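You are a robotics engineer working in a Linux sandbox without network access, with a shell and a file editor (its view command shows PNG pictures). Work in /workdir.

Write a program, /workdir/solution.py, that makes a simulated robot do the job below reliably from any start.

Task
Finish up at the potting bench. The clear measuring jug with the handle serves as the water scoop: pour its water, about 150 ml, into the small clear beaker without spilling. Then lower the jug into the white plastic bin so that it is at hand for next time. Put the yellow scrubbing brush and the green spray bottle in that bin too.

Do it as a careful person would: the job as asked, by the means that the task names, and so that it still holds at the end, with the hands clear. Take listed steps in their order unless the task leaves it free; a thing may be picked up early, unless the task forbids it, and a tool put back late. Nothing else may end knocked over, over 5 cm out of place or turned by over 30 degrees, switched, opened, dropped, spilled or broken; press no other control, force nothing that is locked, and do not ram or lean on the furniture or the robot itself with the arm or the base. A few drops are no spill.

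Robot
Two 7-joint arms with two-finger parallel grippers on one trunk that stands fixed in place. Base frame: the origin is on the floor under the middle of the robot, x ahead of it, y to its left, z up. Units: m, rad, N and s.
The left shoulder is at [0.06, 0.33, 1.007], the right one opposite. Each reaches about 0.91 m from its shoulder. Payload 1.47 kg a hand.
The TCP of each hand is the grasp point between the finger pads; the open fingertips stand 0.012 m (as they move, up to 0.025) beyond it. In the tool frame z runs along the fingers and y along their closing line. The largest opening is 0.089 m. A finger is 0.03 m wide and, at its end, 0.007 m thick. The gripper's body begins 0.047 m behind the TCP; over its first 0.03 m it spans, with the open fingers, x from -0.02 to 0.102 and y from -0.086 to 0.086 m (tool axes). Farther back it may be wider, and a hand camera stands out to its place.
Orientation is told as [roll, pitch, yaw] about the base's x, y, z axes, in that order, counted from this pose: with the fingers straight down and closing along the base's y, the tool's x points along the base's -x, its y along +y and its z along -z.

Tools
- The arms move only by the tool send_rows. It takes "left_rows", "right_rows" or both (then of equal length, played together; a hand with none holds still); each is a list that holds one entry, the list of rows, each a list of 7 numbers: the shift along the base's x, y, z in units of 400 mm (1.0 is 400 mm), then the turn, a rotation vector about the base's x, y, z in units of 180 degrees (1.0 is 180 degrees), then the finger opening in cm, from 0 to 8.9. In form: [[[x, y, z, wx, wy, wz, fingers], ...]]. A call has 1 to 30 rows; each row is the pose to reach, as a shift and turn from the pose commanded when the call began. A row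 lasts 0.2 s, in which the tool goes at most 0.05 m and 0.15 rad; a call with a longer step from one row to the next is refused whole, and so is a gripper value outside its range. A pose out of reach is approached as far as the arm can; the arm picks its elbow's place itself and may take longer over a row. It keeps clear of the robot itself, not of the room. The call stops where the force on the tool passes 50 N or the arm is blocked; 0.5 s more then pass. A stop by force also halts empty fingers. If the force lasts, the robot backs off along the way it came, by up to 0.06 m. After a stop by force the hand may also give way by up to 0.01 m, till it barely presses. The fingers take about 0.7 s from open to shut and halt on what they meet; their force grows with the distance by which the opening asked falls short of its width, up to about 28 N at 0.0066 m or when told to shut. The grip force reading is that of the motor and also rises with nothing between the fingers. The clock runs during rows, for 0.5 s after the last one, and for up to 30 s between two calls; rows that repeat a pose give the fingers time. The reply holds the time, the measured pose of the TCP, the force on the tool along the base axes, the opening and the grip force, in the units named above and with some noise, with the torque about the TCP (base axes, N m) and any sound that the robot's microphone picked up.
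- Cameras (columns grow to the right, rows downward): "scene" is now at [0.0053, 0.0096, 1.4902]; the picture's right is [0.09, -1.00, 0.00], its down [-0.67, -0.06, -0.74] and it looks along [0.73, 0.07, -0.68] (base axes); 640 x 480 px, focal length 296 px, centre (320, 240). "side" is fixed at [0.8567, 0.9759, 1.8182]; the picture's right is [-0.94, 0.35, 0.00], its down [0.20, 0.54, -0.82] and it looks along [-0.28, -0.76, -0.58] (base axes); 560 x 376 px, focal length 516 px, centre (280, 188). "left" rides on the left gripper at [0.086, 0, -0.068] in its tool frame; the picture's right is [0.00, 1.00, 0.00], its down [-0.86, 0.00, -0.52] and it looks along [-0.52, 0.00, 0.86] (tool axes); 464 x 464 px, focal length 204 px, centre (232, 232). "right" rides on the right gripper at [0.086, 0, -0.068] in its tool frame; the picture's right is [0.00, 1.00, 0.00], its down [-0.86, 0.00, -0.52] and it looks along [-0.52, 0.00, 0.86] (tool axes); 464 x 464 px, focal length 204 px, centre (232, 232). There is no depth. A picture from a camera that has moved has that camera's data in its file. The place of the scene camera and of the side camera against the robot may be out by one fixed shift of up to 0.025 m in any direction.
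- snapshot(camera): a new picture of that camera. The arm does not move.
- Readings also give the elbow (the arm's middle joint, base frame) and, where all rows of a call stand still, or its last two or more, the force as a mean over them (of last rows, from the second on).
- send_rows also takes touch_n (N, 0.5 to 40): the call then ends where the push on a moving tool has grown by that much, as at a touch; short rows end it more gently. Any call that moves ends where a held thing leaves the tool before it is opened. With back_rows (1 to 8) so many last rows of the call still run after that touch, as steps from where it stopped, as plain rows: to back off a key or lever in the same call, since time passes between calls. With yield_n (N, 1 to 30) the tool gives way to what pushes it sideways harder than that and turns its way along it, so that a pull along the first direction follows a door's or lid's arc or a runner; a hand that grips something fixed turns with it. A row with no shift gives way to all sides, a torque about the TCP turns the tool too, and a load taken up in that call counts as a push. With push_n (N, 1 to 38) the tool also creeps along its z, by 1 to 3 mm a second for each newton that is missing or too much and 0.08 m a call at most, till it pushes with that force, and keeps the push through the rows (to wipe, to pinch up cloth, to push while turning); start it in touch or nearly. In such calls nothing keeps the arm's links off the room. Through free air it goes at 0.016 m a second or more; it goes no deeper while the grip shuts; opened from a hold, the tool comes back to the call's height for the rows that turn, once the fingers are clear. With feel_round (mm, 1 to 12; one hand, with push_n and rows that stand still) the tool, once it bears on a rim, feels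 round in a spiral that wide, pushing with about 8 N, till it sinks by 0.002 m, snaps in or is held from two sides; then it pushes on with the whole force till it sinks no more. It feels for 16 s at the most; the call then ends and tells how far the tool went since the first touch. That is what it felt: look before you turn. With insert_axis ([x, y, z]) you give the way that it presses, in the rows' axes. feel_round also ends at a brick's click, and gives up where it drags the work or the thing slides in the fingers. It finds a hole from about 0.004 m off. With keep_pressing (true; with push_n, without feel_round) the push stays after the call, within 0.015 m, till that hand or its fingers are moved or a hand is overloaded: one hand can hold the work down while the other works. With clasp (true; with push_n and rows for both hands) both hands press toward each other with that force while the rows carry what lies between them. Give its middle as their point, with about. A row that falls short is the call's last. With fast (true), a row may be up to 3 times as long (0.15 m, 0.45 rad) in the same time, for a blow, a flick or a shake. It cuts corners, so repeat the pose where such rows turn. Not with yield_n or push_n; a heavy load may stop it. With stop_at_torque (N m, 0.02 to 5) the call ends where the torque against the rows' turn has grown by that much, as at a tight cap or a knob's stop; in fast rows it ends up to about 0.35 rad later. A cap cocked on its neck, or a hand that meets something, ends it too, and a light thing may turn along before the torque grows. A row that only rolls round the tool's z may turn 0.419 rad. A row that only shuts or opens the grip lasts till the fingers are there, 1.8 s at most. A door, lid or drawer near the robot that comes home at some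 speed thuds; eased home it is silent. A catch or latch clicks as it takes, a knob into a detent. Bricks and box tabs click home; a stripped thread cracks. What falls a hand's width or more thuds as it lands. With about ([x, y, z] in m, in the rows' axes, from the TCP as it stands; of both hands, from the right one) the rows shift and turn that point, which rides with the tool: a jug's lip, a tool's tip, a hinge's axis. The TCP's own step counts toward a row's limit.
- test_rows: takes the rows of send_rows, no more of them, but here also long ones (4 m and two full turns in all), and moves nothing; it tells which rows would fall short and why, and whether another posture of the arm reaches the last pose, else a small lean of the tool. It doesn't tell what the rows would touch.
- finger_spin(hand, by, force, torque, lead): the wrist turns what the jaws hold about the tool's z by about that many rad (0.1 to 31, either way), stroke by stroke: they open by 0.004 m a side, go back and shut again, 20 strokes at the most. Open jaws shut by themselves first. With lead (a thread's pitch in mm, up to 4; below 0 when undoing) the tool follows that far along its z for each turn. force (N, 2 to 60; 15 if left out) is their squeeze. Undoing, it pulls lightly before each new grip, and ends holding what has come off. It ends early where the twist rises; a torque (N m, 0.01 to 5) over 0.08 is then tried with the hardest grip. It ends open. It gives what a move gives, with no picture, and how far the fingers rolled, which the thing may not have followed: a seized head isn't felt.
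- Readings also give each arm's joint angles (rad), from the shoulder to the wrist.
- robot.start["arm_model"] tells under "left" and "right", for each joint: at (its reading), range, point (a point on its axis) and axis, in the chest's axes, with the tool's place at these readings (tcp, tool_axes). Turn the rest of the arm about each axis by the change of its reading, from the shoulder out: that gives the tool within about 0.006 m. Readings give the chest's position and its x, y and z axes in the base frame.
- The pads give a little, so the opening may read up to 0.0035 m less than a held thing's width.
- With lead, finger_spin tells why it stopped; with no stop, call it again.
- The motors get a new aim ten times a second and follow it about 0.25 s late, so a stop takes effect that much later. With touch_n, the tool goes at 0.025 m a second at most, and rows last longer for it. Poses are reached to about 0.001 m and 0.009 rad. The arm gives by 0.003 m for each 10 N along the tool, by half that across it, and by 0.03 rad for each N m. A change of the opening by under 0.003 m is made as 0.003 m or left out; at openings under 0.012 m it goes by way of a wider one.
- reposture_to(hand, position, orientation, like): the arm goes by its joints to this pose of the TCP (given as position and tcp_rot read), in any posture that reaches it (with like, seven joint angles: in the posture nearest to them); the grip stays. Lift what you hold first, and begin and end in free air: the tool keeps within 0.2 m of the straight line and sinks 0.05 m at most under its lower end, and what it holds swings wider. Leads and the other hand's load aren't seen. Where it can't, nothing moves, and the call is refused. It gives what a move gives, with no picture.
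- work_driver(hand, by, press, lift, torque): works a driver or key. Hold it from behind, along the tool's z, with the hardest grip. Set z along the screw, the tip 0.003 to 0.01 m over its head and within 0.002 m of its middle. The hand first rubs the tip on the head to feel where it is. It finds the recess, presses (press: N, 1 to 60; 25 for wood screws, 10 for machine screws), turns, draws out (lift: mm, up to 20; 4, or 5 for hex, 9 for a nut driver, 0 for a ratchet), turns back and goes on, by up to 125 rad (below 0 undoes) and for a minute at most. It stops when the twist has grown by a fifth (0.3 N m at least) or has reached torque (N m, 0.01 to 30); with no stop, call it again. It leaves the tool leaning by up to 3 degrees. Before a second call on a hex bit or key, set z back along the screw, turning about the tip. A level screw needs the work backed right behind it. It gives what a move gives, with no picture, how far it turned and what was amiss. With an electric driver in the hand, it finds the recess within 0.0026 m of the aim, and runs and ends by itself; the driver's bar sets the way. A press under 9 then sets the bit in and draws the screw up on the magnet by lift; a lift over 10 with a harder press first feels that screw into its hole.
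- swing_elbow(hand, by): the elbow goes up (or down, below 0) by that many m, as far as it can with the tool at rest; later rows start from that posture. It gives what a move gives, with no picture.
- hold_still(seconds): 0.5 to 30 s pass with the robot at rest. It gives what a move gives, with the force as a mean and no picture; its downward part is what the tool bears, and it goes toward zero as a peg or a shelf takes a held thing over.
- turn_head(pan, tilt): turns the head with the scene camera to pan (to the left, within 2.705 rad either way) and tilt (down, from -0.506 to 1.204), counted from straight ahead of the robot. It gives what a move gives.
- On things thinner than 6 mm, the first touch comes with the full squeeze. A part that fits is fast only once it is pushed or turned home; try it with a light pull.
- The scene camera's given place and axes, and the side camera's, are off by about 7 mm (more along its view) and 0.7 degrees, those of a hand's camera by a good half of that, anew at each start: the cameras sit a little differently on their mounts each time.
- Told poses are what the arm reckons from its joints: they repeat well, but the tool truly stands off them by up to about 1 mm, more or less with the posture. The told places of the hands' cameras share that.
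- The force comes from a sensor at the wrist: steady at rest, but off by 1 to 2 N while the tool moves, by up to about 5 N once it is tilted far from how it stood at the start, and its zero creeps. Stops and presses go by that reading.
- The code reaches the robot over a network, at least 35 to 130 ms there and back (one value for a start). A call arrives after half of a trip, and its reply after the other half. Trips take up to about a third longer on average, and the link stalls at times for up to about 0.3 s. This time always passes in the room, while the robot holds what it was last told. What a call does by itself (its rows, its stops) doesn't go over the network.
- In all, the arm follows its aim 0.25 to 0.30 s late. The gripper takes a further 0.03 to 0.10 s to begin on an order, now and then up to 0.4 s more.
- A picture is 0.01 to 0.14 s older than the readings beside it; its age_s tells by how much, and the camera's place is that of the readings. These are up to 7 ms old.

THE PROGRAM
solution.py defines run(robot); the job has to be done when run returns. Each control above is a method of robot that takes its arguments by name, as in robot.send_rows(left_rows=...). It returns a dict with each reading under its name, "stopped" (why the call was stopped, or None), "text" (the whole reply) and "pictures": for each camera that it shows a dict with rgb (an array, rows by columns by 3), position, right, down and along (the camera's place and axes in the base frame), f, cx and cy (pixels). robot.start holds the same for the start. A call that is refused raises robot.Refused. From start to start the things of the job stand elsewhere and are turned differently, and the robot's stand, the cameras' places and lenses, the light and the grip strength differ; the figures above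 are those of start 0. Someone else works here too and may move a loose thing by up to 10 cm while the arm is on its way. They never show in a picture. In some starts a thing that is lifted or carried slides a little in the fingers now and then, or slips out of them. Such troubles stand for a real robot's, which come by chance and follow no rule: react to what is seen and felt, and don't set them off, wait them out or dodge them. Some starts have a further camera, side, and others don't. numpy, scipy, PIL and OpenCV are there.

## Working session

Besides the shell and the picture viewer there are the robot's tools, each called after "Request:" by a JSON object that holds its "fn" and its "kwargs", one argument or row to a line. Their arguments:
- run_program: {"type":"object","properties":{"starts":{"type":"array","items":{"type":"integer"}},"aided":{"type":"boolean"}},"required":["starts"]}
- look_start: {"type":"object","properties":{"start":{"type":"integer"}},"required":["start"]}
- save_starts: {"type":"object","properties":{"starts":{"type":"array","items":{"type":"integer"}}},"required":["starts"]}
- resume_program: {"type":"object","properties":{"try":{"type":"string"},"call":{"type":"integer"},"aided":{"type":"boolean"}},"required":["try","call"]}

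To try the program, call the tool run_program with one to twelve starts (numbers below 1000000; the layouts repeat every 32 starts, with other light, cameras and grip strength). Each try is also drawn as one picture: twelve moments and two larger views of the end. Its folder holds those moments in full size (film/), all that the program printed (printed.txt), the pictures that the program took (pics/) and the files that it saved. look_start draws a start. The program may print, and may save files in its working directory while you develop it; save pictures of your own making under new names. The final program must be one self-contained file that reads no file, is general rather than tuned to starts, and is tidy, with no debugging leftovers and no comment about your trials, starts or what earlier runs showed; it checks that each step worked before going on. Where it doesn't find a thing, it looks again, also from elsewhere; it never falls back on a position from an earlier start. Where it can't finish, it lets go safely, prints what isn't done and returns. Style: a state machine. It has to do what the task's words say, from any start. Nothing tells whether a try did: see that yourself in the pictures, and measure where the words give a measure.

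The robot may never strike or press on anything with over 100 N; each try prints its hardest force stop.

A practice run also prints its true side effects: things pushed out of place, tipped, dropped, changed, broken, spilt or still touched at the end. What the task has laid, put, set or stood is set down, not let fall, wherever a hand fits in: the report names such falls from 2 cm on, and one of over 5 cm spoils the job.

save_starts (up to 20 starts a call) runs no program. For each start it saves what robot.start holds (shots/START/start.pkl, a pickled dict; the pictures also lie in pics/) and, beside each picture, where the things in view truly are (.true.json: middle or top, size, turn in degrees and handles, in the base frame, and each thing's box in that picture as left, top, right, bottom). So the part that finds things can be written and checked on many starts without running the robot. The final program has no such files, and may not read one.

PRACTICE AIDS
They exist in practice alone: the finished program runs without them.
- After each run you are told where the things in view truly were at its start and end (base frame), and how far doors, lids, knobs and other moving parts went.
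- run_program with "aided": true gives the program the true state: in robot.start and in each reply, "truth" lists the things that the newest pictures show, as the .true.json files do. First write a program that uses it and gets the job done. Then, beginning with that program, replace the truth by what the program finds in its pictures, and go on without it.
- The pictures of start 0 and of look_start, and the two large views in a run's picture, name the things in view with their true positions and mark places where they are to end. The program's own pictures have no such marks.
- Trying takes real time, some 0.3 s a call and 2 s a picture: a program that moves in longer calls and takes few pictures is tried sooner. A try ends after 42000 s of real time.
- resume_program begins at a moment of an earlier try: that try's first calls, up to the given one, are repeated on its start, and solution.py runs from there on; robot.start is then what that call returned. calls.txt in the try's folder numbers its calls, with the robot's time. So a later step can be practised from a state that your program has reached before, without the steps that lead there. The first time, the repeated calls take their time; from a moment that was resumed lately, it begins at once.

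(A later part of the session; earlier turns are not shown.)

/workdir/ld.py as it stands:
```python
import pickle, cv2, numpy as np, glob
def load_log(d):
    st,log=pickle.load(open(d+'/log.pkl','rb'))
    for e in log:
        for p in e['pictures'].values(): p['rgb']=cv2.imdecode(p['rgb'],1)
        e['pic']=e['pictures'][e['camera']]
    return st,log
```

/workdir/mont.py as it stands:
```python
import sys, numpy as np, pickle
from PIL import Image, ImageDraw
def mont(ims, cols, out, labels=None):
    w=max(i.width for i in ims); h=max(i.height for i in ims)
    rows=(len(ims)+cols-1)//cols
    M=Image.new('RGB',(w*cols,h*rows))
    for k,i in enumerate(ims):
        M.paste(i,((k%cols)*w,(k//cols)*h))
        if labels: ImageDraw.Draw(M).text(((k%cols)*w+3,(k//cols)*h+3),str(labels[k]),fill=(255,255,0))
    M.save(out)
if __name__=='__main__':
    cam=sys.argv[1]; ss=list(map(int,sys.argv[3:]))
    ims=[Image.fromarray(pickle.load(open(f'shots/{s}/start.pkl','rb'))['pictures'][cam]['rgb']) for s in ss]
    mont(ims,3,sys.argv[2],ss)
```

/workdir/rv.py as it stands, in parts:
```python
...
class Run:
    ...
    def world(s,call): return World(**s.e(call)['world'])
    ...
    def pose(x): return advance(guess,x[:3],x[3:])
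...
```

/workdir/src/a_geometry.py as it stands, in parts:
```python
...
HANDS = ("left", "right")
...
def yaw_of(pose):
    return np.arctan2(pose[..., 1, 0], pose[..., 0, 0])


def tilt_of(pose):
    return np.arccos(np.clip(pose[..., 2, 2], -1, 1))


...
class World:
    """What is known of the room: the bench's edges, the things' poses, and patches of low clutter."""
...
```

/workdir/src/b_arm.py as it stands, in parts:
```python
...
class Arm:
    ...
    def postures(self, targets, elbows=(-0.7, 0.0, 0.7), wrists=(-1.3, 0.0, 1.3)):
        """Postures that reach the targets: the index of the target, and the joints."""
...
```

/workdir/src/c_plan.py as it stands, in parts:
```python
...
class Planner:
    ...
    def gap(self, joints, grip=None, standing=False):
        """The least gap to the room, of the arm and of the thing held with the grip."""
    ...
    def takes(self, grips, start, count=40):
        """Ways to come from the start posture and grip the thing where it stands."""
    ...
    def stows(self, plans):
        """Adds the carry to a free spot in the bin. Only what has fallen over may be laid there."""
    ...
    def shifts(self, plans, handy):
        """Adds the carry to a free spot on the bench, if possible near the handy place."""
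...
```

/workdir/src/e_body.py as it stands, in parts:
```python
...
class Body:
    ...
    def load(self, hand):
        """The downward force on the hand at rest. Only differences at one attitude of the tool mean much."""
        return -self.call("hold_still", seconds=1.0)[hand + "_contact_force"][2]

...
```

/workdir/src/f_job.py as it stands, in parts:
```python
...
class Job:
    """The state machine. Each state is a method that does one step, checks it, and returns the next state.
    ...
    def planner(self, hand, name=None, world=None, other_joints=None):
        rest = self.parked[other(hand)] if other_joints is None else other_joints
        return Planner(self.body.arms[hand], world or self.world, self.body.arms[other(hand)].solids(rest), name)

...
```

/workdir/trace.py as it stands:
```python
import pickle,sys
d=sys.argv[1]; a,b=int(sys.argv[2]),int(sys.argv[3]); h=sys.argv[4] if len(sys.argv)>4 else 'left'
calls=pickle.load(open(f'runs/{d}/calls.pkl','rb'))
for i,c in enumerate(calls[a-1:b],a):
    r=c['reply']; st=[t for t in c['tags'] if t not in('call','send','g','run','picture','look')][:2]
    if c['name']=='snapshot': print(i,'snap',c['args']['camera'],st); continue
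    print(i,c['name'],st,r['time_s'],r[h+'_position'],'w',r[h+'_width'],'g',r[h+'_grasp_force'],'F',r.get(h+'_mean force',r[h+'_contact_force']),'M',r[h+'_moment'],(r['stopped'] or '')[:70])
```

```bash
cd /workdir && cat src/d_eyes.py
```

```text
# ---------------------------------------------------------------- pictures

# Shades as log(red / green) and log(blue / green), less those of the bench's wood. Gloss makes them paler.
SHADES = {"wood": [(0.03, -0.07), (-0.06, 0.1)], "wall": [(-0.45, 0.07)], "white": [(-0.34, 0.35)],
          "yellow": [(-0.19, -0.48), (-0.23, -0.25), (-0.26, -0.05)], "green": [(-0.97, -0.25), (-0.62, -0.2)],
          "orange": [(0.1, -0.55), (0.14, -1.0), (0.14, -1.5)]}
PALE = {"white": ("white",), "printed": ("white", "yellow", "green", "orange")}
USUAL_WOOD = np.float32([0.43, -0.47, 4.65])


def sample(image, pixels):
    """The image's values at pixel positions (..., 2); zero outside it."""
    flat = pixels.reshape(-1, 2).astype(np.float32)
    values = cv2.remap(image, np.resize(flat, (len(flat) // 1000 + 1, 1000, 2)), None, cv2.INTER_LINEAR)
    return values.reshape((-1,) + image.shape[2:])[:len(flat)].reshape(pixels.shape[:-1] + image.shape[2:])


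def blurred(image, blur):
    return cv2.GaussianBlur(image, (0, 0), blur)


def slope(image, blur):
    return (0.5 + 0.5 * blur) * np.dstack(np.gradient(blurred(image, blur))[::-1])


def fill(image, pixels, value):
    corners = np.round(8 * np.clip(pixels, -3000, 3000)).astype(np.int32)
    cv2.fillConvexPoly(image, cv2.convexHull(corners), value, cv2.LINE_8, 3)


def across(pixels, within):
    """Unit steps in the picture across a curve (..., points, 2), away from a pixel within it."""
    along = np.gradient(pixels, axis=-2)
    normal = along[..., ::-1] * (1, -1) / (length(along)[..., None] + 1e-9)
    return normal * np.sign(np.sum(normal * (pixels - within), -1, keepdims=True))


def bench_grid(xs, ys, z=BENCH):
    return np.stack(np.broadcast_arrays(xs[:, None], ys, z), -1)


def hand_parts(opening):
    """Convex parts that cover the fingers, their links and the gripper's body in a picture."""
    y, tip = opening / 2, 0.026 - 1.7 * opening ** 2
    finger = [(y - 0.0005, tip), (y + 0.009, tip), (y - 0.0005, tip - 0.04), (y + 0.013, tip - 0.04)]
    link = [(y - 0.0005, tip - 0.033), (y + 0.015, tip - 0.033), (y / 2 + 0.002, -0.055), (0.06, -0.055)]
    parts = [np.array([(x, side * y, z) for x in (-0.0165, 0.0165) for y, z in outline])
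             for side in (-1, 1) for outline in (finger, link)]
    return parts + [combinations((-0.03, 0.022), (-0.07, 0.07), (-0.06, -0.045)).T]


@dataclass
class Camera:
    """What has been learnt about a camera."""
    offset: np.ndarray = field(default_factory=lambda: np.zeros(3))     # from its told place, in its own axes
    wood: np.ndarray = None                                             # how it sees the bench


class View:
    """One picture. For a hand's camera, hand is the tool's pose and the opening of the fingers."""

    def __init__(self, picture, camera, hand=None):
        self.camera, self.hand = camera, hand
        self.axes = np.stack([picture[key] for key in ("right", "down", "along")], 1)
        self.told_position = picture["position"]
        self.focal, self.centre = picture["f"], np.array([picture["cx"], picture["cy"]]) - 0.5
        self.size = picture["rgb"].shape[1::-1]
        red, green, blue = np.moveaxis(np.log(blurred(picture["rgb"].astype(np.float32), 0.6) + 4), -1, 0)
        colours = np.dstack([red - green, blue - green, green])
        self.wood = self.wood_in(colours) if camera.wood is None else camera.wood
        self.colours = colours - self.wood
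        red, blue, green = np.moveaxis(self.colours, -1, 0)
        self.apart = {name: np.min([np.hypot(red - a, blue - b) for a, b in shades], 0)
                      for name, shades in SHADES.items()}
        speckle = np.uint8(np.minimum(1000 * length(slope(blue + green, 0.7)), 255))
        self.calm = 1 / (1 + (cv2.medianBlur(speckle, 19)[..., None] / np.float32(20)) ** 2)

    @property
    def position(self):
        return self.told_position + self.axes @ self.camera.offset

    def wood_in(self, colours):
        seen = sample(colours, self.project(bench_grid(np.arange(0.4, 0.9, 0.01), np.arange(-0.6, 0.6, 0.01))))
        seen = seen[(np.abs(seen - USUAL_WOOD) < (0.3, 0.35, 0.7)).all(-1)]
        return np.median(seen, 0) if len(seen) > 200 else USUAL_WOOD

    def project(self, points):
        local = (points - self.position) @ self.axes
        return self.centre + self.focal * local[..., :2] / np.maximum(local[..., 2:], 0.01)

    def mask(self, bodies):
        """1 where the convex bodies (sets of points) show."""
        image = np.zeros(self.size[::-1], np.float32)
        for points in bodies:
            points = points[(points - self.position) @ self.axes[:, 2] > 0.01]
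            if len(points) > 2:
                fill(image, self.project(points), 1)
        return image


def remembered(method):
    """Keeps what the method returns in the memory of its object."""
    def recall(self, key):
        if key not in self.memory:
            self.memory[key] = method(self, key)
        return self.memory[key]
    return recall


class Sight:
    """A view made ready for one search: blind where known things are in the way."""

    def __init__(self, view, world=None, name=None):
        self.view, self.project = view, view.project
        self.memory = {}
        things = {other: pose for other, pose in (world.things if world else {}).items() if other != name}
        covers = [carry_points(things[other], part) for other in things.keys() - {"bin"}
                  for _, part in SHAPES[other].parts]
        if view.hand:
            covers += [carry_points(view.hand[0], part) for part in hand_parts(view.hand[1])]
        self.open = 1 - view.mask(covers)
        self.plain = 1.0       # zero before a pale background
        if world:
            ys = np.arange(world.right_end, 1.0, 0.04)
            top = bench_grid(np.arange(world.front, world.wall, 0.04), ys).reshape(-1, 3)
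            wall = combinations([world.wall], ys - 0.3, np.linspace(BENCH - 0.1, BENCH + 0.2, 8)).T
            self.plain = view.mask([top, wall])
            if "bin" in things:
                self.plain *= 1 - view.mask([carry_points(things["bin"], SHAPES["bin"].points)])

    @remembered
    def evidence(self, colour):
        """Per pixel: 1 for that colour, -1 for the background, and less for what may stand in front."""
        apart, names = self.view.apart, PALE.get(colour, (colour,))
        near, others = (np.min([apart[name] for name in apart if (name in names) == own], 0) for own in (True, False))
        own = np.clip(2 * (others - near) / (others + near), -1, 1)
        background = np.minimum(apart["wood"], apart["wall"]) <= others
        evidence = np.where(background | (own > 0), own, 0.3 * own) * self.open
        return np.minimum(evidence, self.plain) if colour in PALE else evidence

    @remembered
    def slopes(self, blur):
        """Per pixel, two vectors of length up to 1: toward more veil of clear plastic, and toward the darker.

        A clear wall makes what is behind it greyer; it lightens what is dark and dims what is light.
        """
        def level(vectors, noise):
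            return vectors / np.sqrt(blurred(np.sum(vectors ** 2, -1), blur) + noise ** 2)[..., None]

        (red, blue, green), calm = np.moveaxis(self.view.colours, -1, 0), self.view.calm
        way = np.tanh((0.6 - blurred(blue + green, 3)) / 0.2)[..., None]
        slopes = np.dstack([level(slope(blue - red, blur) + 0.7 * way * calm * slope(blue + green, blur), 0.03),
                            level(-calm * slope(green, blur), 0.02)])
        return slopes * cv2.erode(self.open, np.ones((5, 5)))[..., None]


# ---------------------------------------------------------------- how well poses fit a picture

COARSE, MIDDLING, FINE = 0.003, 0.0012, 0.0006      # how far an edge may be off and still count, in m


class Coloured:
    """The look of an opaque thing: the colours within its outline."""
    round, tries, enough, least_seen, clear_gain, pivot = False, 36, 0.5, 40, 3, 0.015

    def __init__(self, parts):
        self.colours = list(dict.fromkeys(colour for colour, _ in parts))
        self.parts = [corners for _, corners in parts]
        self.labels = [1 + self.colours.index(colour) for colour, _ in parts]
        self.middles = np.array([corners.mean(0) for corners in self.parts])
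        self.weights = [{"white": 0.5, "printed": 0.3}.get(colour, 1.0) for colour in self.colours]
        self.spots = [hull_points([0.8 * part + 0.2 * part.mean(0) for own, part in parts if own == colour],
                                  24 // len(self.colours)) for colour in self.colours]

    def rough(self, sight, poses):
        return sum(weight * sample(sight.evidence(colour), sight.project(carry_points(poses, spots))).sum(1)
                   for colour, weight, spots in zip(self.colours, self.weights, self.spots))

    def fit(self, sight, poses, _):
        """For each pose: the evidence for it, and how much there could be."""
        sums = np.zeros((len(poses), 2))
        pixels = [sight.project(carry_points(poses, part)) for part in self.parts]
        far_to_near = np.argsort(-length(carry_points(poses, self.middles) - sight.view.position))
        low = np.clip(np.hstack(pixels).min(1), 0, sight.view.size).astype(int)
        high = np.clip(np.hstack(pixels).max(1) + 2, 0, sight.view.size).astype(int)
        for k in np.flatnonzero((high > low).all(1)):
            labels = np.zeros((high[k] - low[k])[::-1], np.uint8)
            for part in far_to_near[k]:
                fill(labels, pixels[part][k] - low[k], self.labels[part])
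            for label, (colour, weight) in enumerate(zip(self.colours, self.weights), 1):
                seen = sight.evidence(colour)[low[k, 1]:high[k, 1], low[k, 0]:high[k, 0]][labels == label]
                sums[k] += weight * seen.sum(), weight * np.abs(seen).sum()
        return sums


@dataclass
class Curve:
    """A line that shows on a clear thing."""
    points: np.ndarray
    within: float              # the height of a point on the thing's axis that lies on its inner side
    outer: float               # the weight of the edge on its outer side,
    inner: float = 0.0         # and of that on its inner side, if it is a ridge
    half_width: float = 0.0    # of the ridge
    breadth: float = 0.0       # of a flat strap, along y
    dark: bool = False         # a dark line, and not a veil
    upright: bool = False      # only there while the thing is upright


class Clear:
    """The look of a clear, round vessel: its edges."""
    round, tries, enough, least_seen, clear_gain, pivot = True, 150, 0.27, 30, 5, 0.07

    def __init__(self, foot, rim, height, side_weight, curves):
        self.foot, self.flare, self.height = foot, (rim - foot) / height, height
        self.curves, self.side_weight = curves, side_weight

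    def sides(self, sight, poses):
        """The two lines along which the wall turns away from the camera."""
        x, y, z = carry_points(invert(poses), sight.view.position[None])[:, 0].T
        heights = self.height * np.linspace(0.2, 0.9, 6)
        radii = self.foot + self.flare * heights
        grazing = np.arccos(np.clip((self.foot + self.flare * z) / np.hypot(x, y), -1, 1))[:, None]
        for angle in np.arctan2(y, x)[:, None] + [-grazing, grazing]:
            points = np.stack(np.broadcast_arrays(radii * np.cos(angle), radii * np.sin(angle), heights), -1)
            yield Curve(points, self.height / 2, self.side_weight * (grazing > 0))

    def rough(self, sight, poses):
        return self.fit(sight, poses, COARSE)[:, 0]

    def fit(self, sight, poses, leeway):
        """For each pose: the evidence for it, and how much there could be."""
        view = sight.view
        distance = length(carry_points(poses, np.array([[0, 0, self.height]])).mean((0, 1)) - view.position)
        blur = 0.7 * 1.7 ** round(np.log(np.clip(leeway * view.focal / distance / 0.7, 1, 14)) / np.log(1.7))
        sums = np.zeros((len(poses), 2))
        for curve in [*self.curves, *self.sides(sight, poses)]:
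            if curve.upright and tilt_of(poses).mean() > rad(15):
                continue
            points = carry_points(poses, curve.points)
            pixels = view.project(points)
            normal = across(pixels, view.project(carry_points(poses, np.array([[0, 0, curve.within]]))))
            reach = np.hypot(0.9 + 0.6 * blur, curve.half_width * view.focal / length(points - view.position))
            if curve.breadth:
                edge = view.project(carry_points(poses, curve.points + (0, curve.breadth / 2, 0)))
                reach = np.maximum(reach, np.abs(np.sum((edge - pixels) * normal, -1)))
            edges = [(reach, -curve.outer), (-reach, curve.inner)] if curve.inner else [(0 * reach, -curve.outer)]
            for step, weight in edges:
                seen = sample(sight.slopes(blur), pixels + step[..., None] * normal)
                sums[:, 0] += (weight * np.sum((seen[..., 2:] if curve.dark else seen[..., :2]) * normal, -1)).sum(1)
            sums[:, 1] += (abs(curve.outer + curve.inner) * sample(sight.open, pixels)).sum(1)
        return sums


LOOKS = {name: Coloured(shape.parts) for name, shape in SHAPES.items() if shape.parts}
LOOKS["jug"] = Clear(JUG_FOOT, JUG_RIM, JUG_HEIGHT, 0.5, [
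    Curve(line(jug_rim(), 0.008) - (0, 0, 0.001), JUG_HEIGHT, 1.0, 0.6, 0.0014),
    Curve(line(JUG_HANDLE, 0.01), 0.07, 1.0, 1.0, 0.004, breadth=0.02),
    Curve(ring(0.0, JUG_FOOT, count=20), 0.0, 0.5),
    Curve(ring(0.026, 0.0502, count=20), 0.026, 0.8, upright=True)])      # the water
LOOKS["beaker"] = Clear(0.034, 0.034, BEAKER_HEIGHT, 1.0, [
    Curve(ring(BEAKER_HEIGHT - 0.001, 0.034, count=30), BEAKER_HEIGHT, 1.0, 1.0, 0.0008, dark=True),
    Curve(ring(0.0, 0.034, count=16), 0.0, 0.7)])
# Before the white of the bin the jug is too faint to be searched for, but it can be measured where it was put.
JUG_IN_BIN = Clear(JUG_FOOT, JUG_RIM, JUG_HEIGHT, 0.5, [
    Curve(line(jug_rim(), 0.008) - (0, 0, 0.001), JUG_HEIGHT, 1.0),
    Curve(ring(0.004, 0.047, count=30), 0.004, -1.0)])


# ---------------------------------------------------------------- finding things

def search(score, spread, rounds, count):
    """The offsets from zero, of about this spread, with the highest score (cross-entropy search)."""
    dice = np.random.default_rng(0)
    best = middle = np.zeros(len(spread))
    scatter = np.diag(np.square(spread))
    for _ in range(rounds):
        tries = np.vstack([best, middle, dice.multivariate_normal(middle, scatter, count)])
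        elite = tries[np.argsort(-score(tries), kind="stable")[:count // 6]]
        best, scatter = elite[0], 0.3 * scatter + 0.7 * (elite - middle).T @ (elite - middle) / len(elite)
        middle = elite.mean(0)
    return best


def mount_offset(views):
    """How far a hand's camera is off its told place, from the outline of the open, black fingertips."""
    def contrast(offsets):
        total = -2 * np.sum((offsets / 0.02) ** 2, 1)
        for view, side in itertools.product(views, (-1, 1)):
            (tool, opening), bright = view.hand, np.exp(view.colours[..., 2])
            y, tip = opening / 2 + 0.0005, 0.0105
            outline = line([(0.015, y + 0.007, -0.004), (0.015, y + 0.007, tip), (0.015, y, tip), (-0.015, y, tip),
                            (-0.015, y, -0.012)], 0.0015)
            points = carry_points(tool, np.vstack([outline, (0.005, y + 0.003, 0.0)]) * (1, side, 1))
            pixels = view.project(points - (offsets @ view.axes.T)[:, None])
            edge, normal = pixels[:, :-1], across(pixels[:, :-1], pixels[:, -1:])
            for reach in (1.0, 3.5):
                step = sample(bright, edge + reach * normal) - sample(bright, edge - reach * normal)
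                total += np.tanh(step).sum(1) * (sample(bright, pixels[:, -1]) < 0.5)
        return total
    return search(contrast, (0.003, 0.003, 0.004), 16, 200)


def motions(offsets):
    return shift(*offsets[:, :3].T) @ turn(offsets[:, 3:])


def grid(xs, ys, yaws=(0.0,)):
    x, y, yaw = combinations(xs, ys, yaws)
    return place(x, y, BENCH, yaw)


class Finder:
    """Fits one thing to a set of views."""

    def __init__(self, name, views, world, look=None):
        self.name, self.shape, self.look, self.world = name, SHAPES[name], look or LOOKS[name], world
        self.sights = [Sight(view, world, name) for view in views]

    def score(self, poses, leeway=FINE):
        return sum(self.look.fit(sight, poses, leeway)[:, 0] for sight in self.sights)

    def sums(self, pose, count=2):
        """The evidence for the pose, and how much there could be, in so many views that show it best."""
        sums = np.array([self.look.fit(sight, pose[None], FINE)[0] for sight in self.sights])
        return sums[np.argsort(-sums[:, 0])[:count]].sum(0)

    def quality(self, pose):
        """The share of the possible evidence. One view will do if the thing is hidden in the others."""
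        one, two = (evidence / max(possible, self.look.least_seen)
                    for evidence, possible in (self.sums(pose, 1), self.sums(pose)))
        return max(0.85 * one, two)

    def shows(self, pose):
        return self.quality(pose) > self.look.enough

    def nudged(self, pose, offsets):
        """The pose shifted, and turned about the thing's middle, by each of the offsets (count, 6)."""
        middle = shift(*self.shape.middle[0])
        return advance(pose @ middle, offsets[:, :3], offsets[:, 3:]) @ invert(middle)

    def settle(self, pose, distance, leeway, rounds):
        """The best pose about this far from the given one. A standing thing stays on its foot."""
        fallen, span = has_fallen(pose), np.ptp(self.shape.points[:, 0])
        spread = distance * np.array([1, 1, 0.3 * fallen, 6 * fallen, 6 * fallen, 2.5 / span])
        worth = 0.0005 * self.sums(pose)[1]

        def score(offsets):
            return self.score(self.nudged(pose, offsets), leeway) - worth * length(offsets / (spread + 1e-9))

        return self.nudged(pose, search(score, spread, rounds * (1 + fallen), self.look.tries)[None])[0]

    def near(self, pose):
        return self.settle(self.settle(pose, 0.005, MIDDLING, 5), 0.002, FINE, 6)

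    def likeliest(self, poses, count):
        scores = np.concatenate([sum(self.look.rough(sight, part) for sight in self.sights)
                                 for part in np.array_split(poses, len(poses) // 2000 + 1)])
        return poses[np.argsort(-scores)[:count]]

    def among(self, low, high, attitude=np.eye(4)):
        """The best pose with this attitude, turned any way, between two corners of a patch of the bench."""
        low = np.maximum(low, (self.world.front, self.world.right_end))
        high = np.maximum(np.minimum(high, (self.world.wall, 1.0)), low + 0.01)
        if self.look.round and tilt_of(attitude) == 0:
            spots = self.likeliest(grid(*map(np.arange, low, high, (0.007, 0.007))), 30)
            spots = (spots[:, None] @ shift(*combinations(*[np.linspace(-0.003, 0.003, 5)] * 2))).reshape(-1, 4, 4)
            spots = spots[np.argsort(-self.score(spots))[:12]]
            poses = (spots[:, None] @ turn_z(rad(np.arange(0, 360, 10)))).reshape(-1, 4, 4)
        else:
            poses = grid(*map(np.arange, low, high, (0.018, 0.018)), rad(np.arange(0, 360, 20))) @ attitude
        poses = self.likeliest(poses, 200)
        poses = poses[np.argsort(-self.score(poses, MIDDLING))]
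        tries = []
        while len(poses) and len(tries) < 4:
            tries.append(self.settle(poses[0], 0.005, MIDDLING, 4))
            move, spin = difference(poses[0], poses)
            poses = poses[(length(move) > 0.03) | (length(spin) > 0.5)]
        return self.near(tries[np.argmax(self.score(np.array(tries)))])

    def around(self, pose, reach=0.13):
        """The thing where it was, unless it clearly fits better somewhere close by. None if it doesn't show."""
        here = self.near(pose)
        middle = carry_points(pose, self.shape.middle)[0, :2]
        attitudes = self.shape.lying() if has_fallen(pose) else [np.eye(4)]
        there = self.better(here, [self.among(middle - reach, middle + reach, attitude) for attitude in attitudes])
        return there if self.shows(there) else None

    def anywhere(self, may_lie):
        low, high = (-1, -1), (2, 0.7)
        pose = self.among(low, high)
        if may_lie and self.quality(pose) < 1.6 * self.look.enough:
            pose = self.better(pose, [self.among(low, high, attitude) for attitude in self.shape.lying()])
        return pose if self.shows(pose) else None

    def better(self, pose, rivals):
        """The best of the rivals if it is clearly better than the pose, else the pose."""
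        scores = [self.score(each[None])[0] for each in (pose, *rivals)]
        scores[0] += 0.08 * abs(scores[0])
        return (pose, *rivals)[np.argmax(scores)]

    def as_seen(self, tool, hold):
        """The hold as the hand's camera sees it. At this short range it differs a little from the true one."""
        play = np.repeat([0.0015, 0.02], 3)
        worth = 0.01 * self.sums(tool @ invert(hold))[1]

        def score(offsets, leeway):
            strain = np.sum((offsets / play) ** 2, 1)
            return self.score(tool @ motions(offsets) @ invert(hold), leeway) - worth * strain

        rough = search(lambda offsets: score(offsets, MIDDLING), play, 6, self.look.tries)
        fine = rough + search(lambda more: score(rough + more, FINE), play / 2, 8, self.look.tries)
        return hold @ invert(motions(fine[None])[0])

    def slide(self, tool, seen):
        """How the thing has moved in the tool's frame since it was seen: not at all, unless that shows clearly.

        Between the pads it mostly slides downward and pivots.
        """
        play = np.array([0.01, 0.0015, 0.0003, 0.015, self.look.pivot, 0.015])
        worth = 0.01 * self.sums(tool @ invert(seen))[1]
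        down = -tool[2, :3] * (1, 0, 1) / (length(tool[2, [0, 2]]) + 1e-9)
        ways = np.array([down, np.cross(down, (0, 1, 0)), (0, 1, 0)])

        def slides(offsets):
            return motions(np.c_[offsets[:, :3] @ ways, offsets[:, 3:]])

        def score(offsets, leeway=FINE, stiffness=1.0):
            strain = np.sum((offsets / play) ** 2, 1) + (np.minimum(offsets[:, 0], 0) / 0.002) ** 2
            return self.score(tool @ slides(offsets) @ invert(seen), leeway) - stiffness * worth * strain

        def close_in(offsets, spread, *how):
            return offsets + search(lambda more: score(offsets + more, *how), spread * play, 8, self.look.tries)

        same = close_in(0 * play, 0.1, FINE, 20.0)
        others = [close_in(close_in(first, 0.3, MIDDLING), 0.15) for first in (same, close_in(same, 1.0, COARSE))]
        gains = score(np.array(others)) - score(same[None])
        best = slides(np.array(others))[np.argmax(gains)]
        is_clear = gains.max() > self.look.clear_gain * worth and self.shows(tool @ best @ invert(seen))
        return best if is_clear else np.eye(4)


def find_bench(views):
    """The bench's front edge and right end, from where wood shows at its height."""
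    xs, ys = np.arange(0.15, 1.15, 0.004), np.arange(-1.0, 0.6, 0.01)
    wood = sum(sample(Sight(view).evidence("wood"), view.project(bench_grid(xs, ys))) for view in views)
    deep = round(BENCH_DEPTH / 0.004)
    first = np.argmax(np.convolve(wood[:, ys > -0.5].sum(1), np.ones(deep), "valid"))
    end = np.argmin(np.cumsum(wood[first:first + deep].sum(0)))
    return xs[first], min(ys[end], -0.5)


def find_clutter(views, world):
    """Low boxes over the patches of the bench where no wood shows and no known thing is."""
    xs, ys = np.arange(world.front + 0.02, world.wall - 0.02, 0.01), np.arange(world.right_end + 0.03, 0.9, 0.01)
    seen = []
    for view in views:
        known = view.mask([carry_points(pose, SHAPES[name].points) for name, pose in world.things.items()])
        evidence = Sight(view).evidence("wood") * (1 - cv2.dilate(known, np.ones((7, 7))))
        seen.append(sample(evidence, view.project(bench_grid(xs, ys))))
    covered = (np.min(seen, 0) < -0.1) & (np.max(seen, 0) < 0.5)
    patches, _ = ndimage.label(ndimage.binary_opening(ndimage.binary_closing(covered), np.ones((5, 5))))
    return [box_solid((xs[x][0] - 0.025, ys[y][0] - 0.025, BENCH), (xs[x][-1] + 0.025, ys[y][-1] + 0.025, BENCH + 0.04))
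            for x, y in ndimage.find_objects(patches)]


def scene_offset(view, world):
    """How far the head's camera is off its told place, from the things that the hands' cameras have found."""
    finders = [Finder(name, [view], world) for name in world.things]
    possible = [max(finder.sums(world.things[finder.name])[1], finder.look.least_seen) for finder in finders]

    def score(offsets):
        back = shift(*-(offsets @ view.axes.T).T)
        return sum(finder.score(back @ world.things[finder.name], MIDDLING) / most
                   for finder, most in zip(finders, possible))
    return view.camera.offset + search(score, (0.012, 0.012, 0.012), 12, 48)


class Eyes:
    """The hands' cameras and the head's."""

    def __init__(self, body):
        self.body = body
        self.cameras = {name: Camera() for name in (*HANDS, "scene")}
        self.first_views = [self.view_of(hand, body.readings["pictures"][hand]) for hand in HANDS]

    def view_of(self, name, picture):
        hand = (self.body.tool(name), self.body.width(name)) if name in HANDS else None
        return View(picture, self.cameras[name], hand)

    def look(self, *names):
        """New pictures of these cameras, or of all."""
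        return [self.view_of(name, self.body.picture(name)) for name in names or self.cameras]

    def get_bearings(self, views):
        """Learns from a picture of each camera how it sees and sits, and returns a first map of the bench."""
        *hand_views, scene_view = views
        for view in views:
            view.camera.wood = view.wood
        for view, first_view in zip(hand_views, self.first_views):
            view.camera.offset = mount_offset([view, first_view])
        world = World(*find_bench(hand_views), {}, [])
        for name in SHAPES:
            pose = Finder(name, hand_views, world).anywhere(may_lie=False)
            if pose is not None:
                world = world.moved(name, pose)
        if world.things:
            scene_view.camera.offset = scene_offset(scene_view, world)
        return replace(world, clutter=find_clutter(hand_views, world))
```

```bash
cd /workdir && export OMP_NUM_THREADS=1 && python3 trace.py 016_start31 60 105 right | cut -c1-220; cat runs/016_start31/printed.txt
```

```text
60 send_rows ['set_fingers', 'approach'] 143.0 [0.3302, -0.2995, 1.2894] w 0.056 g 0.1 F [-0.17, 0.13, 0.26] M [-0.02, 0.02, -0.01] 
61 hold_still ['set_fingers', 'approach'] 144.0 [0.3302, -0.2995, 1.2894] w 0.056 g 0.0 F [-0.2, 0.15, 0.25] M [-0.02, 0.02, -0.01] 
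62 reposture_to ['swing', 'swing_to'] 148.8 [0.4684, -0.1945, 1.092] w 0.056 g 0.1 F [-0.4, -0.3, 0.4] M [0.04, -0.08, -0.01] 
63 snap right ['approach', '<module>']
64 send_rows ['follow', 'approach'] 150.6 [0.4408, -0.2003, 1.026] w 0.056 g 0.1 F [0.0, 0.2, 0.4] M [-0.03, -0.02, 0.02] 
65 snap right ['approach', '<module>']
66 send_rows ['follow', 'take'] 154.3 [0.422, -0.2015, 0.9701] w 0.056 g 0.1 F [0.0, 0.4, 0.3] M [-0.05, 0.0, 0.03] 
67 hold_still ['load', 'take'] 155.9 [0.4219, -0.2017, 0.9706] w 0.056 g 0.1 F [-0.14, 0.44, 0.39] M [-0.05, -0.04, 0.03] 
68 send_rows ['set_fingers', 'take'] 157.1 [0.4219, -0.2017, 0.9706] w 0.0256 g 26.5 F [-0.18, 0.41, 0.5] M [-0.05, 0.03, 0.03] 
69 hold_still ['set_fingers', 'take'] 158.2 [0.4219, -0.2017, 0.9706] w 0.0256 g 27.2 F [-0.26, 0.46, 0.52] M [-0.02, -0.12, 0.05] 
70 snap right ['check_hold', 'take']
71 send_rows ['follow', 'take'] 159.8 [0.4213, -0.2021, 0.9948] w 0.0256 g 27.0 F [-0.4, 0.2, -1.4] M [-0.02, -0.05, 0.01] 
72 hold_still ['load', 'take'] 161.4 [0.4212, -0.2021, 0.9958] w 0.0256 g 27.4 F [-0.28, -0.06, -1.06] M [0.01, -0.05, 0.0] 
73 snap right ['check_hold', 'take']
74 send_rows ['follow', 'bring'] 164.9 [0.4221, -0.2022, 1.123] w 0.0 g 18.8 F [0.3, 0.4, -0.1] M [-0.06, 0.07, 0.02] stopped in row 6 (right hand): the held thing left the tool; the comma
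75 hold_still ['recover', '<module>'] 166.4 [0.422, -0.2023, 1.123] w 0.0 g 19.8 F [0.05, 0.08, -0.19] M [-0.03, 0.03, 0.01] 
76 send_rows ['set_fingers', 'open_and_leave'] 167.7 [0.422, -0.2023, 1.123] w 0.0556 g 0.1 F [0.06, 0.08, -0.18] M [-0.01, 0.03, 0.0] 
77 hold_still ['set_fingers', 'open_and_leave'] 168.8 [0.422, -0.2023, 1.123] w 0.0556 g 0.0 F [0.04, 0.09, -0.14] M [-0.02, 0.04, 0.0] 
78 send_rows ['follow', 'draw_back'] 170.2 [0.4427, -0.199, 1.1795] w 0.0556 g 0.0 F [-0.1, 0.3, 0.0] M [-0.04, -0.01, 0.03] 
79 reposture_to ['swing', 'swing_to'] 175.8 [0.3002, -0.5801, 1.2798] w 0.0556 g 0.1 F [-0.4, 0.1, -0.2] M [0.0, -0.06, -0.05] 
80 send_rows ['follow', 'go_to_lookout'] 178.6 [0.3002, -0.58, 1.2798] w 0.0556 g 0.0 F [-0.4, 0.4, 0.3] M [-0.06, -0.01, -0.09] 
81 send_rows ['follow', 'go_to_lookout'] 180.6 [0.3302, -0.2999, 1.2897] w 0.0556 g 0.0 F [0.1, -0.2, 0.3] M [0.01, 0.03, 0.01] 
82 snap left ['survey', '<module>']
83 snap right ['survey', '<module>']
84 snap scene ['survey', '<module>']
85 reposture_to ['swing', 'swing_to'] 186.9 [0.3298, -0.3003, 1.2897] w 0.0556 g 0.0 F [-0.4, 0.6, 0.2] M [-0.07, -0.03, -0.09] 
86 reposture_to ['swing', 'swing_to'] 188.8 [0.3, -0.5804, 1.2799] w 0.0556 g 0.1 F [-0.2, 0.4, 0.1] M [-0.05, -0.01, -0.05] 
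87 send_rows ['follow', 'go_to_lookout'] 192.2 [0.2998, -0.58, 1.2803] w 0.0556 g 0.0 F [-0.3, 0.3, 0.3] M [-0.04, -0.01, -0.06] 
88 send_rows ['follow', 'go_to_lookout'] 195.6 [0.4996, -0.221, 1.2701] w 0.0556 g 0.0 F [-0.3, 0.3, 0.1] M [-0.03, -0.02, -0.04] 
89 snap left ['survey', '<module>']
90 snap right ['survey', '<module>']
91 snap scene ['survey', '<module>']
92 reposture_to ['swing', 'swing_to'] 200.6 [0.4996, -0.2208, 1.27] w 0.0556 g 0.2 F [-0.3, 0.2, 0.8] M [-0.04, 0.04, -0.04] 
93 reposture_to ['swing', 'swing_to'] 203.3 [0.2997, -0.5801, 1.2804] w 0.0556 g 0.0 F [-0.2, 0.1, 0.3] M [-0.03, 0.01, -0.04] 
94 send_rows ['follow', 'go_to_lookout'] 205.7 [0.2997, -0.5801, 1.2804] w 0.0556 g 0.1 F [0.2, 0.3, 0.1] M [-0.03, 0.02, -0.04] 
95 send_rows ['follow', 'go_to_lookout'] 207.3 [0.4498, -0.4798, 1.2599] w 0.0556 g 0.1 F [-0.4, -0.2, 0.2] M [0.01, -0.02, -0.01] 
96 snap left ['survey', '<module>']
97 snap right ['survey', '<module>']
98 snap scene ['survey', '<module>']
99 reposture_to ['swing', 'swing_to'] 210.6 [0.2994, -0.5811, 1.2795] w 0.0556 g 0.1 F [0.6, 0.0, -0.3] M [-0.02, 0.04, 0.02] 
100 reposture_to ['swing', 'swing_to'] 211.9 [0.2995, -0.5802, 1.2798] w 0.0556 g 0.0 F [-0.1, 0.2, 0.1] M [-0.04, -0.01, -0.05] 
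101 send_rows ['follow', 'go_to_lookout'] 214.3 [0.2999, -0.5798, 1.2798] w 0.0556 g 0.0 F [-0.1, 0.6, 0.6] M [-0.1, 0.03, -0.07] 
102 send_rows ['follow', 'go_to_lookout'] 216.8 [0.3503, -0.4803, 1.2902] w 0.0556 g 0.0 F [-0.1, 0.5, 0.3] M [-0.07, 0.0, -0.04] 
103 snap left ['survey', '<module>']
104 snap right ['survey', '<module>']
105 snap scene ['survey', '<module>']
Trouble in bring: the right hand was stopped: stopped in row 6 (right hand): the held thing left the tool; the commanded pose is now the measured one.
Not done: the brush is not in the bin (the brush was not found).
Not done: the spray bottle is not in the bin (no hand could take it there).
```

```bash
cd /workdir && export OMP_NUM_THREADS=1 && python3 trace.py 016_start16 88 118 left | cut -c1-220; cat an.py; timeout 300 python3 an.py runs/016_start16 runs/016_start31
```

```text
88 send_rows ['follow', 'go_to_lookout'] 178.2 [0.33, 0.3014, 1.2896] w 0.0439 g 0.1 F [0.6, 0.0, -0.2] M [0.01, 0.05, -0.02] 
89 send_rows ['follow', 'go_to_lookout'] 180.4 [0.33, 0.3015, 1.2896] w 0.0439 g 0.1 F [0.7, 0.1, -0.2] M [-0.01, 0.05, -0.04] 
90 snap left ['survey', '<module>']
91 snap right ['survey', '<module>']
92 snap scene ['survey', '<module>']
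93 reposture_to ['swing', 'swing_to'] 185.1 [0.3301, 0.3012, 1.2896] w 0.0439 g 0.0 F [0.8, 0.0, -0.4] M [0.0, 0.04, -0.03] 
94 send_rows ['set_fingers', 'approach'] 186.2 [0.3301, 0.301, 1.2899] w 0.0561 g 0.0 F [0.63, 0.08, -0.3] M [-0.02, 0.03, -0.04] 
95 hold_still ['set_fingers', 'approach'] 187.2 [0.3301, 0.3011, 1.2899] w 0.0561 g 0.1 F [0.65, 0.09, -0.29] M [-0.02, 0.05, -0.04] 
96 reposture_to ['swing', 'swing_to'] 189.9 [0.598, 0.3099, 1.1799] w 0.0561 g 0.0 F [1.1, 0.0, -0.2] M [0.0, 0.04, -0.03] 
97 snap left ['approach', '<module>']
98 send_rows ['follow', 'approach'] 191.9 [0.651, 0.2979, 1.1403] w 0.0561 g 0.0 F [0.8, -0.1, -0.1] M [0.01, 0.03, -0.01] 
99 snap left ['approach', '<module>']
100 send_rows ['follow', 'take'] 195.5 [0.6986, 0.2873, 1.1081] w 0.0561 g 0.0 F [-0.1, 0.3, 0.5] M [0.01, 0.04, -0.01] 
101 hold_still ['load', 'take'] 197.1 [0.6983, 0.2873, 1.1075] w 0.0561 g 0.0 F [0.02, 0.52, 1.99] M [0.04, 0.1, -0.03] 
102 send_rows ['set_fingers', 'take'] 198.3 [0.6991, 0.287, 1.1067] w 0.0241 g 28.0 F [0.01, 0.25, 0.64] M [-0.04, 0.08, -0.03] 
103 hold_still ['set_fingers', 'take'] 199.4 [0.6991, 0.2869, 1.1066] w 0.0241 g 27.5 F [0.08, 0.21, -0.09] M [0.01, 0.07, -0.02] 
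104 snap left ['check_hold', 'take']
105 send_rows ['follow', 'take'] 201.1 [0.6984, 0.287, 1.1321] w 0.0241 g 27.8 F [0.8, -0.1, -5.5] M [0.02, 0.1, -0.02] 
106 hold_still ['load', 'take'] 202.7 [0.6984, 0.2869, 1.1316] w 0.0241 g 27.7 F [0.81, -0.09, -5.46] M [0.01, 0.08, -0.02] 
107 snap left ['check_hold', 'take']
108 send_rows ['follow', 'bring'] 207.3 [0.727, 0.0898, 1.2496] w 0.0 g 23.1 F [0.8, 0.0, -0.1] M [-0.01, 0.03, -0.07] stopped in row 15 (left hand): the held thing left the tool; the comma
109 hold_still ['recover', '<module>'] 208.9 [0.7272, 0.0903, 1.2496] w 0.0 g 22.2 F [0.93, 0.19, -0.08] M [-0.01, 0.05, -0.1] 
110 send_rows ['set_fingers', 'open_and_leave'] 210.2 [0.7272, 0.0903, 1.2496] w 0.0561 g 0.1 F [0.91, 0.2, -0.08] M [-0.01, 0.05, -0.09] 
111 hold_still ['set_fingers', 'open_and_leave'] 211.3 [0.7272, 0.0903, 1.2496] w 0.0561 g 0.0 F [0.91, 0.19, -0.09] M [-0.02, 0.04, -0.08] 
112 send_rows ['follow', 'draw_back'] 214.5 [0.6342, 0.1421, 1.3218] w 0.0561 g 0.0 F [0.5, 0.4, 0.0] M [-0.01, 0.03, -0.09] 
113 reposture_to ['swing', 'swing_to'] 217.2 [0.2999, 0.579, 1.28] w 0.0561 g 0.1 F [0.8, 0.4, -0.2] M [-0.04, 0.07, -0.09] 
114 send_rows ['follow', 'go_to_lookout'] 220.1 [0.33, 0.3013, 1.2907] w 0.0561 g 0.0 F [0.7, 0.1, -0.2] M [-0.01, 0.05, -0.05] 
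115 send_rows ['follow', 'go_to_lookout'] 222.2 [0.3301, 0.3015, 1.2906] w 0.0561 g 0.1 F [0.6, -0.1, -0.2] M [0.0, 0.05, -0.02] 
116 snap left ['survey', '<module>']
117 snap right ['survey', '<module>']
118 snap scene ['survey', '<module>']
"""an.py RUN...: margins of the perception and forces in recorded runs."""
from rv import *
for d in sys.argv[1:]:
    calls=pickle.load(open(d+'/calls.pkl','rb')); fits=pickle.load(open(d+'/fits.pkl','rb')); out=[]; qs={}
    for f in fits:
        T=[t for c in calls[max(f['call']-f['views'],0):f['call']] for t in c['reply'].get('truth') or []]
        n=f['name']; s=short(n,f['pose'],T); e=int(s.split('/')[0]) if '/' in s else 0
        if f['kind']=='hold':
            sl=length(f['slide'][:3,3])
            if sl>0 or e>6: out.append(f"{f['call']}:{n[:3]} hold e{s} sl{1000*sl:.0f}")
        else:
            low=f['q']<1.25*LOOKS[n].enough
            if e>7 or low: out.append(f"{f['call']}:{n[:3]} {f['kind'][:3]}{f['views']} e{s} q{f['q']:.2f}")
            qs.setdefault(n,[]).append(f['q'])
    F=max((max(length(np.array(c['reply'][h+'_contact_force'])) for h in HANDS),i+1) for i,c in enumerate(calls) if 'left_contact_force' in c['reply'])
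    w=calls[-1]['world']
    print(d[5:],f"F{F[0]:.0f}@{F[1]} front {w['front']:.3f} wall {(calls[-1]['wall'][1]-calls[0]['wall'][0])/60:.0f}min",' '.join(f'{n[:3]}{min(q):.2f}' for n,q in qs.items()),'|',' | '.join(out))
016_start16 F6@105 front 0.346 wall 35min bin0.98 bru0.95 bot0.63 jug0.58 bea0.35 | 37:jug hold e2/1 sl1
016_start31 F4@28 front 0.346 wall 37min bin0.98 bru0.00 bot0.77 jug0.52 bea0.38 | 31:jug hold e5/-3 sl2 | 39:jug hold e10/-3 sl3 | 84:bru any3 e907/5 q0.00 | 91:bru any3 e959/-106 q0.00 | 98:bru any3 e965/-106 q0.00 | 105:bru any3 e898/-2 q0.24
```

View /workdir/runs/016_start16/film.png

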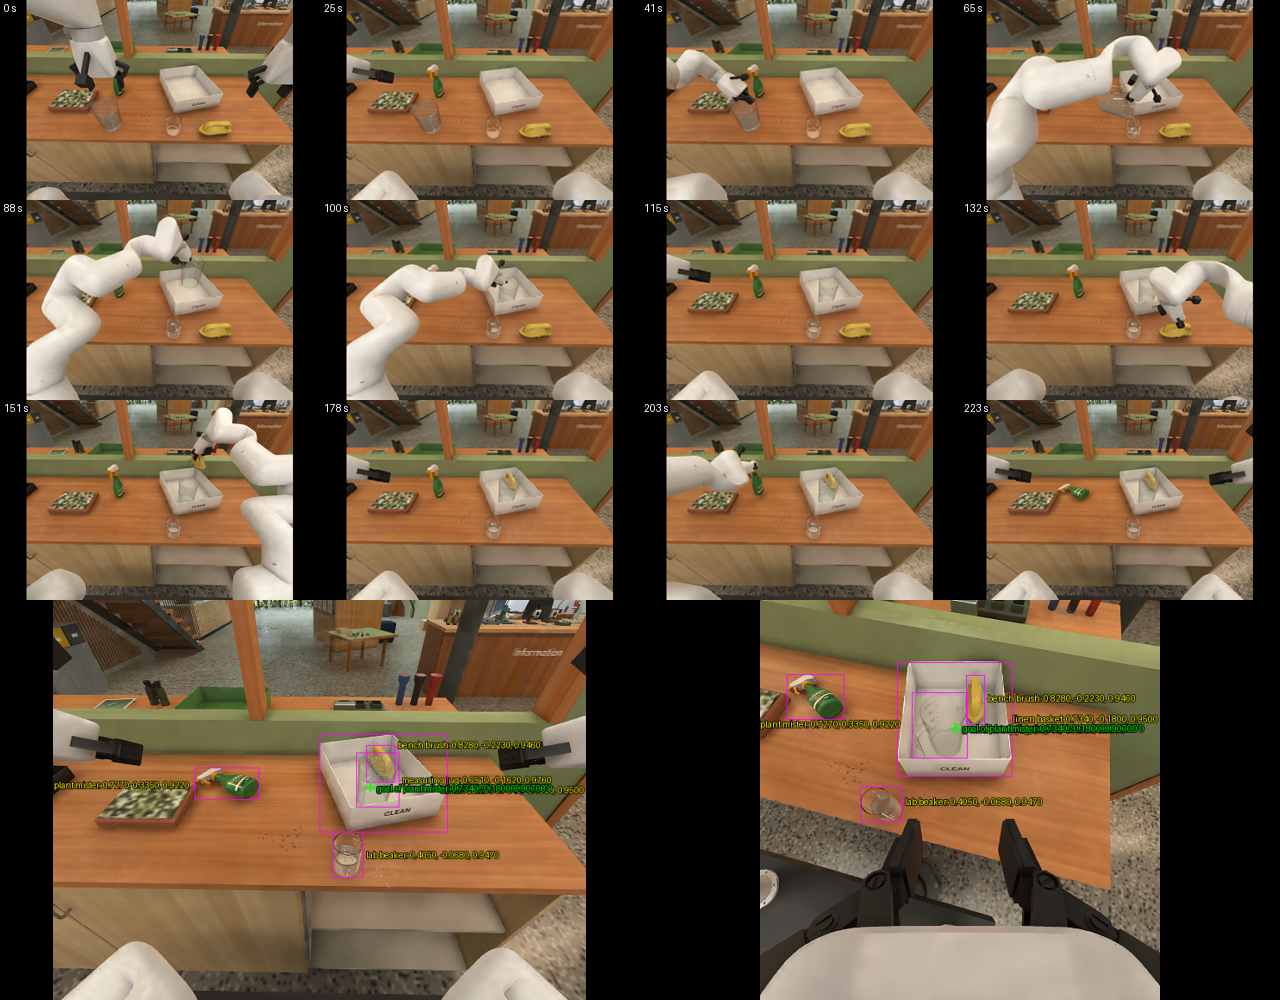

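```bash
cd /workdir && export OMP_NUM_THREADS=1 && cat > pl.py <<'EOF'
"""pl.py helpers: a Job at a recorded moment, for planning offline."""
from rv import *
def job_at(d,call=-1):
    calls=pickle.load(open(f'/workdir/runs/{d}/calls.pkl','rb')); st,_=pickle.load(open(f'/workdir/runs/{d}/log.pkl','rb'))
    class R: start=st; Refused=RuntimeError
    job=Job(R()); c=calls[call if call<0 else call-1]
    for k in calls[:calls.index(c)+1 if False else (len(calls) if call<0 else call)]: job.body.readings.update(k['reply'])
    job.world=World(**c['world'])
    return job,calls
def show(w):
    for n,P in w.things.items(): print(' ',n,P[:3,3],'yaw',round(np.degrees(yaw_of(P))),'tilt',round(np.degrees(tilt_of(P))),'axis',P[:3,2])
    print('  front',w.front,'end',w.right_end,[(s[0][:3,3],s[1]) for s in w.clutter])
EOF
cat > a1.py <<'EOF'
from pl import *
for d in ('016_start31','016_start16'):
    job,calls=job_at(d); job.stowed={'jug','brush'}&set(job.world.things); job.times_emptied=1; job.water_out=1.5
    if 'brush' not in job.world.things: job.given_up['brush']='x'
    print(d); show(job.world)
    T=calls[-1]['reply']['truth']; print([(t['name'],t['centre'],t['yaw'],t.get('tilt')) for t in T])
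    for hand in HANDS:
        p=job.planner(hand,'bottle'); g=job.grips['bottle']
        tools=np.array([x.tool for x in g]); pose=job.world.things['bottle']
        idx,j=p.arm.postures(pose@tools)
        print(hand,'reach',sorted(set(idx)))
        if len(idx): print('   clear',sorted(set(idx[p.gap(j,standing=True)>0.006])))
        t=p.takes(g,job.lookout[hand],8); print('   takes',t.choice if len(t) else None,t.cost)
        if len(t):
            s=p.stows(t); print('   stows',len(s)); s=p.shifts(t,(0.48,0.13)); print('   shifts',len(s))
EOF
timeout 500 python3 a1.py
```

```text
016_start31
  bin [ 0.7   -0.096  0.9  ] yaw -90 tilt 0 axis [0. 0. 1.]
  bottle [0.861 0.152 0.9  ] yaw -66 tilt 0 axis [0. 0. 1.]
  jug [ 0.651 -0.062  0.904] yaw 151 tilt 0 axis [0. 0. 1.]
  beaker [ 0.451 -0.04   0.9  ] yaw 139 tilt 0 axis [0. 0. 1.]
  front 0.3460000000000002 end -0.6499999999999997 [(array([0.636, 0.625, 0.92 ]), array([0.105, 0.14 , 0.02 ]))]
[('measuring jug', [0.639, -0.054, 0.976], 149.0, 0), ('lab beaker', [0.45, -0.043, 0.947], 46.0, 0), ('linen basket', [0.698, -0.1, 0.95], -90.0, 0), ('bench brush', [0.167, -0.242, 0.026], -143.0, 106), ('plant mister', [0.855, 0.155, 1.012], -68.0, 0)]
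left reach [np.int64(3), np.int64(20), np.int64(21), np.int64(22), np.int64(23), np.int64(24), np.int64(25), np.int64(26), np.int64(27)]
   clear []
   takes None []
right reach []
   takes None []
016_start16
  bin [ 0.737 -0.182  0.9  ] yaw 105 tilt 0 axis [0. 0. 1.]
  brush [ 0.83  -0.223  0.904] yaw -165 tilt 0 axis [0. 0. 1.]
  jug [ 0.664 -0.17   0.904] yaw 142 tilt 0 axis [0. 0. 1.]
  beaker [ 0.406 -0.067  0.9  ] yaw 161 tilt 0 axis [0. 0. 1.]
  front 0.3460000000000002 end -0.6999999999999997 [(array([0.636, 0.585, 0.92 ]), array([0.105, 0.12 , 0.02 ]))]
[('measuring jug', [0.651, -0.162, 0.976], 146.0, 0), ('lab beaker', [0.405, -0.068, 0.947], 40.0, 0), ('linen basket', [0.734, -0.18, 0.95], -75.0, 0), ('bench brush', [0.828, -0.223, 0.946], -165.0, 0), ('plant mister', [0.727, 0.335, 0.922], -30.0, 95)]Traceback (most recent call last):
  File "/workdir/a1.py", line 9, in <module>
    tools=np.array([x.tool for x in g]); pose=job.world.things['bottle']
                                              ~~~~~~~~~~~~~~~~^^^^^^^^^^
KeyError: 'bottle'
```

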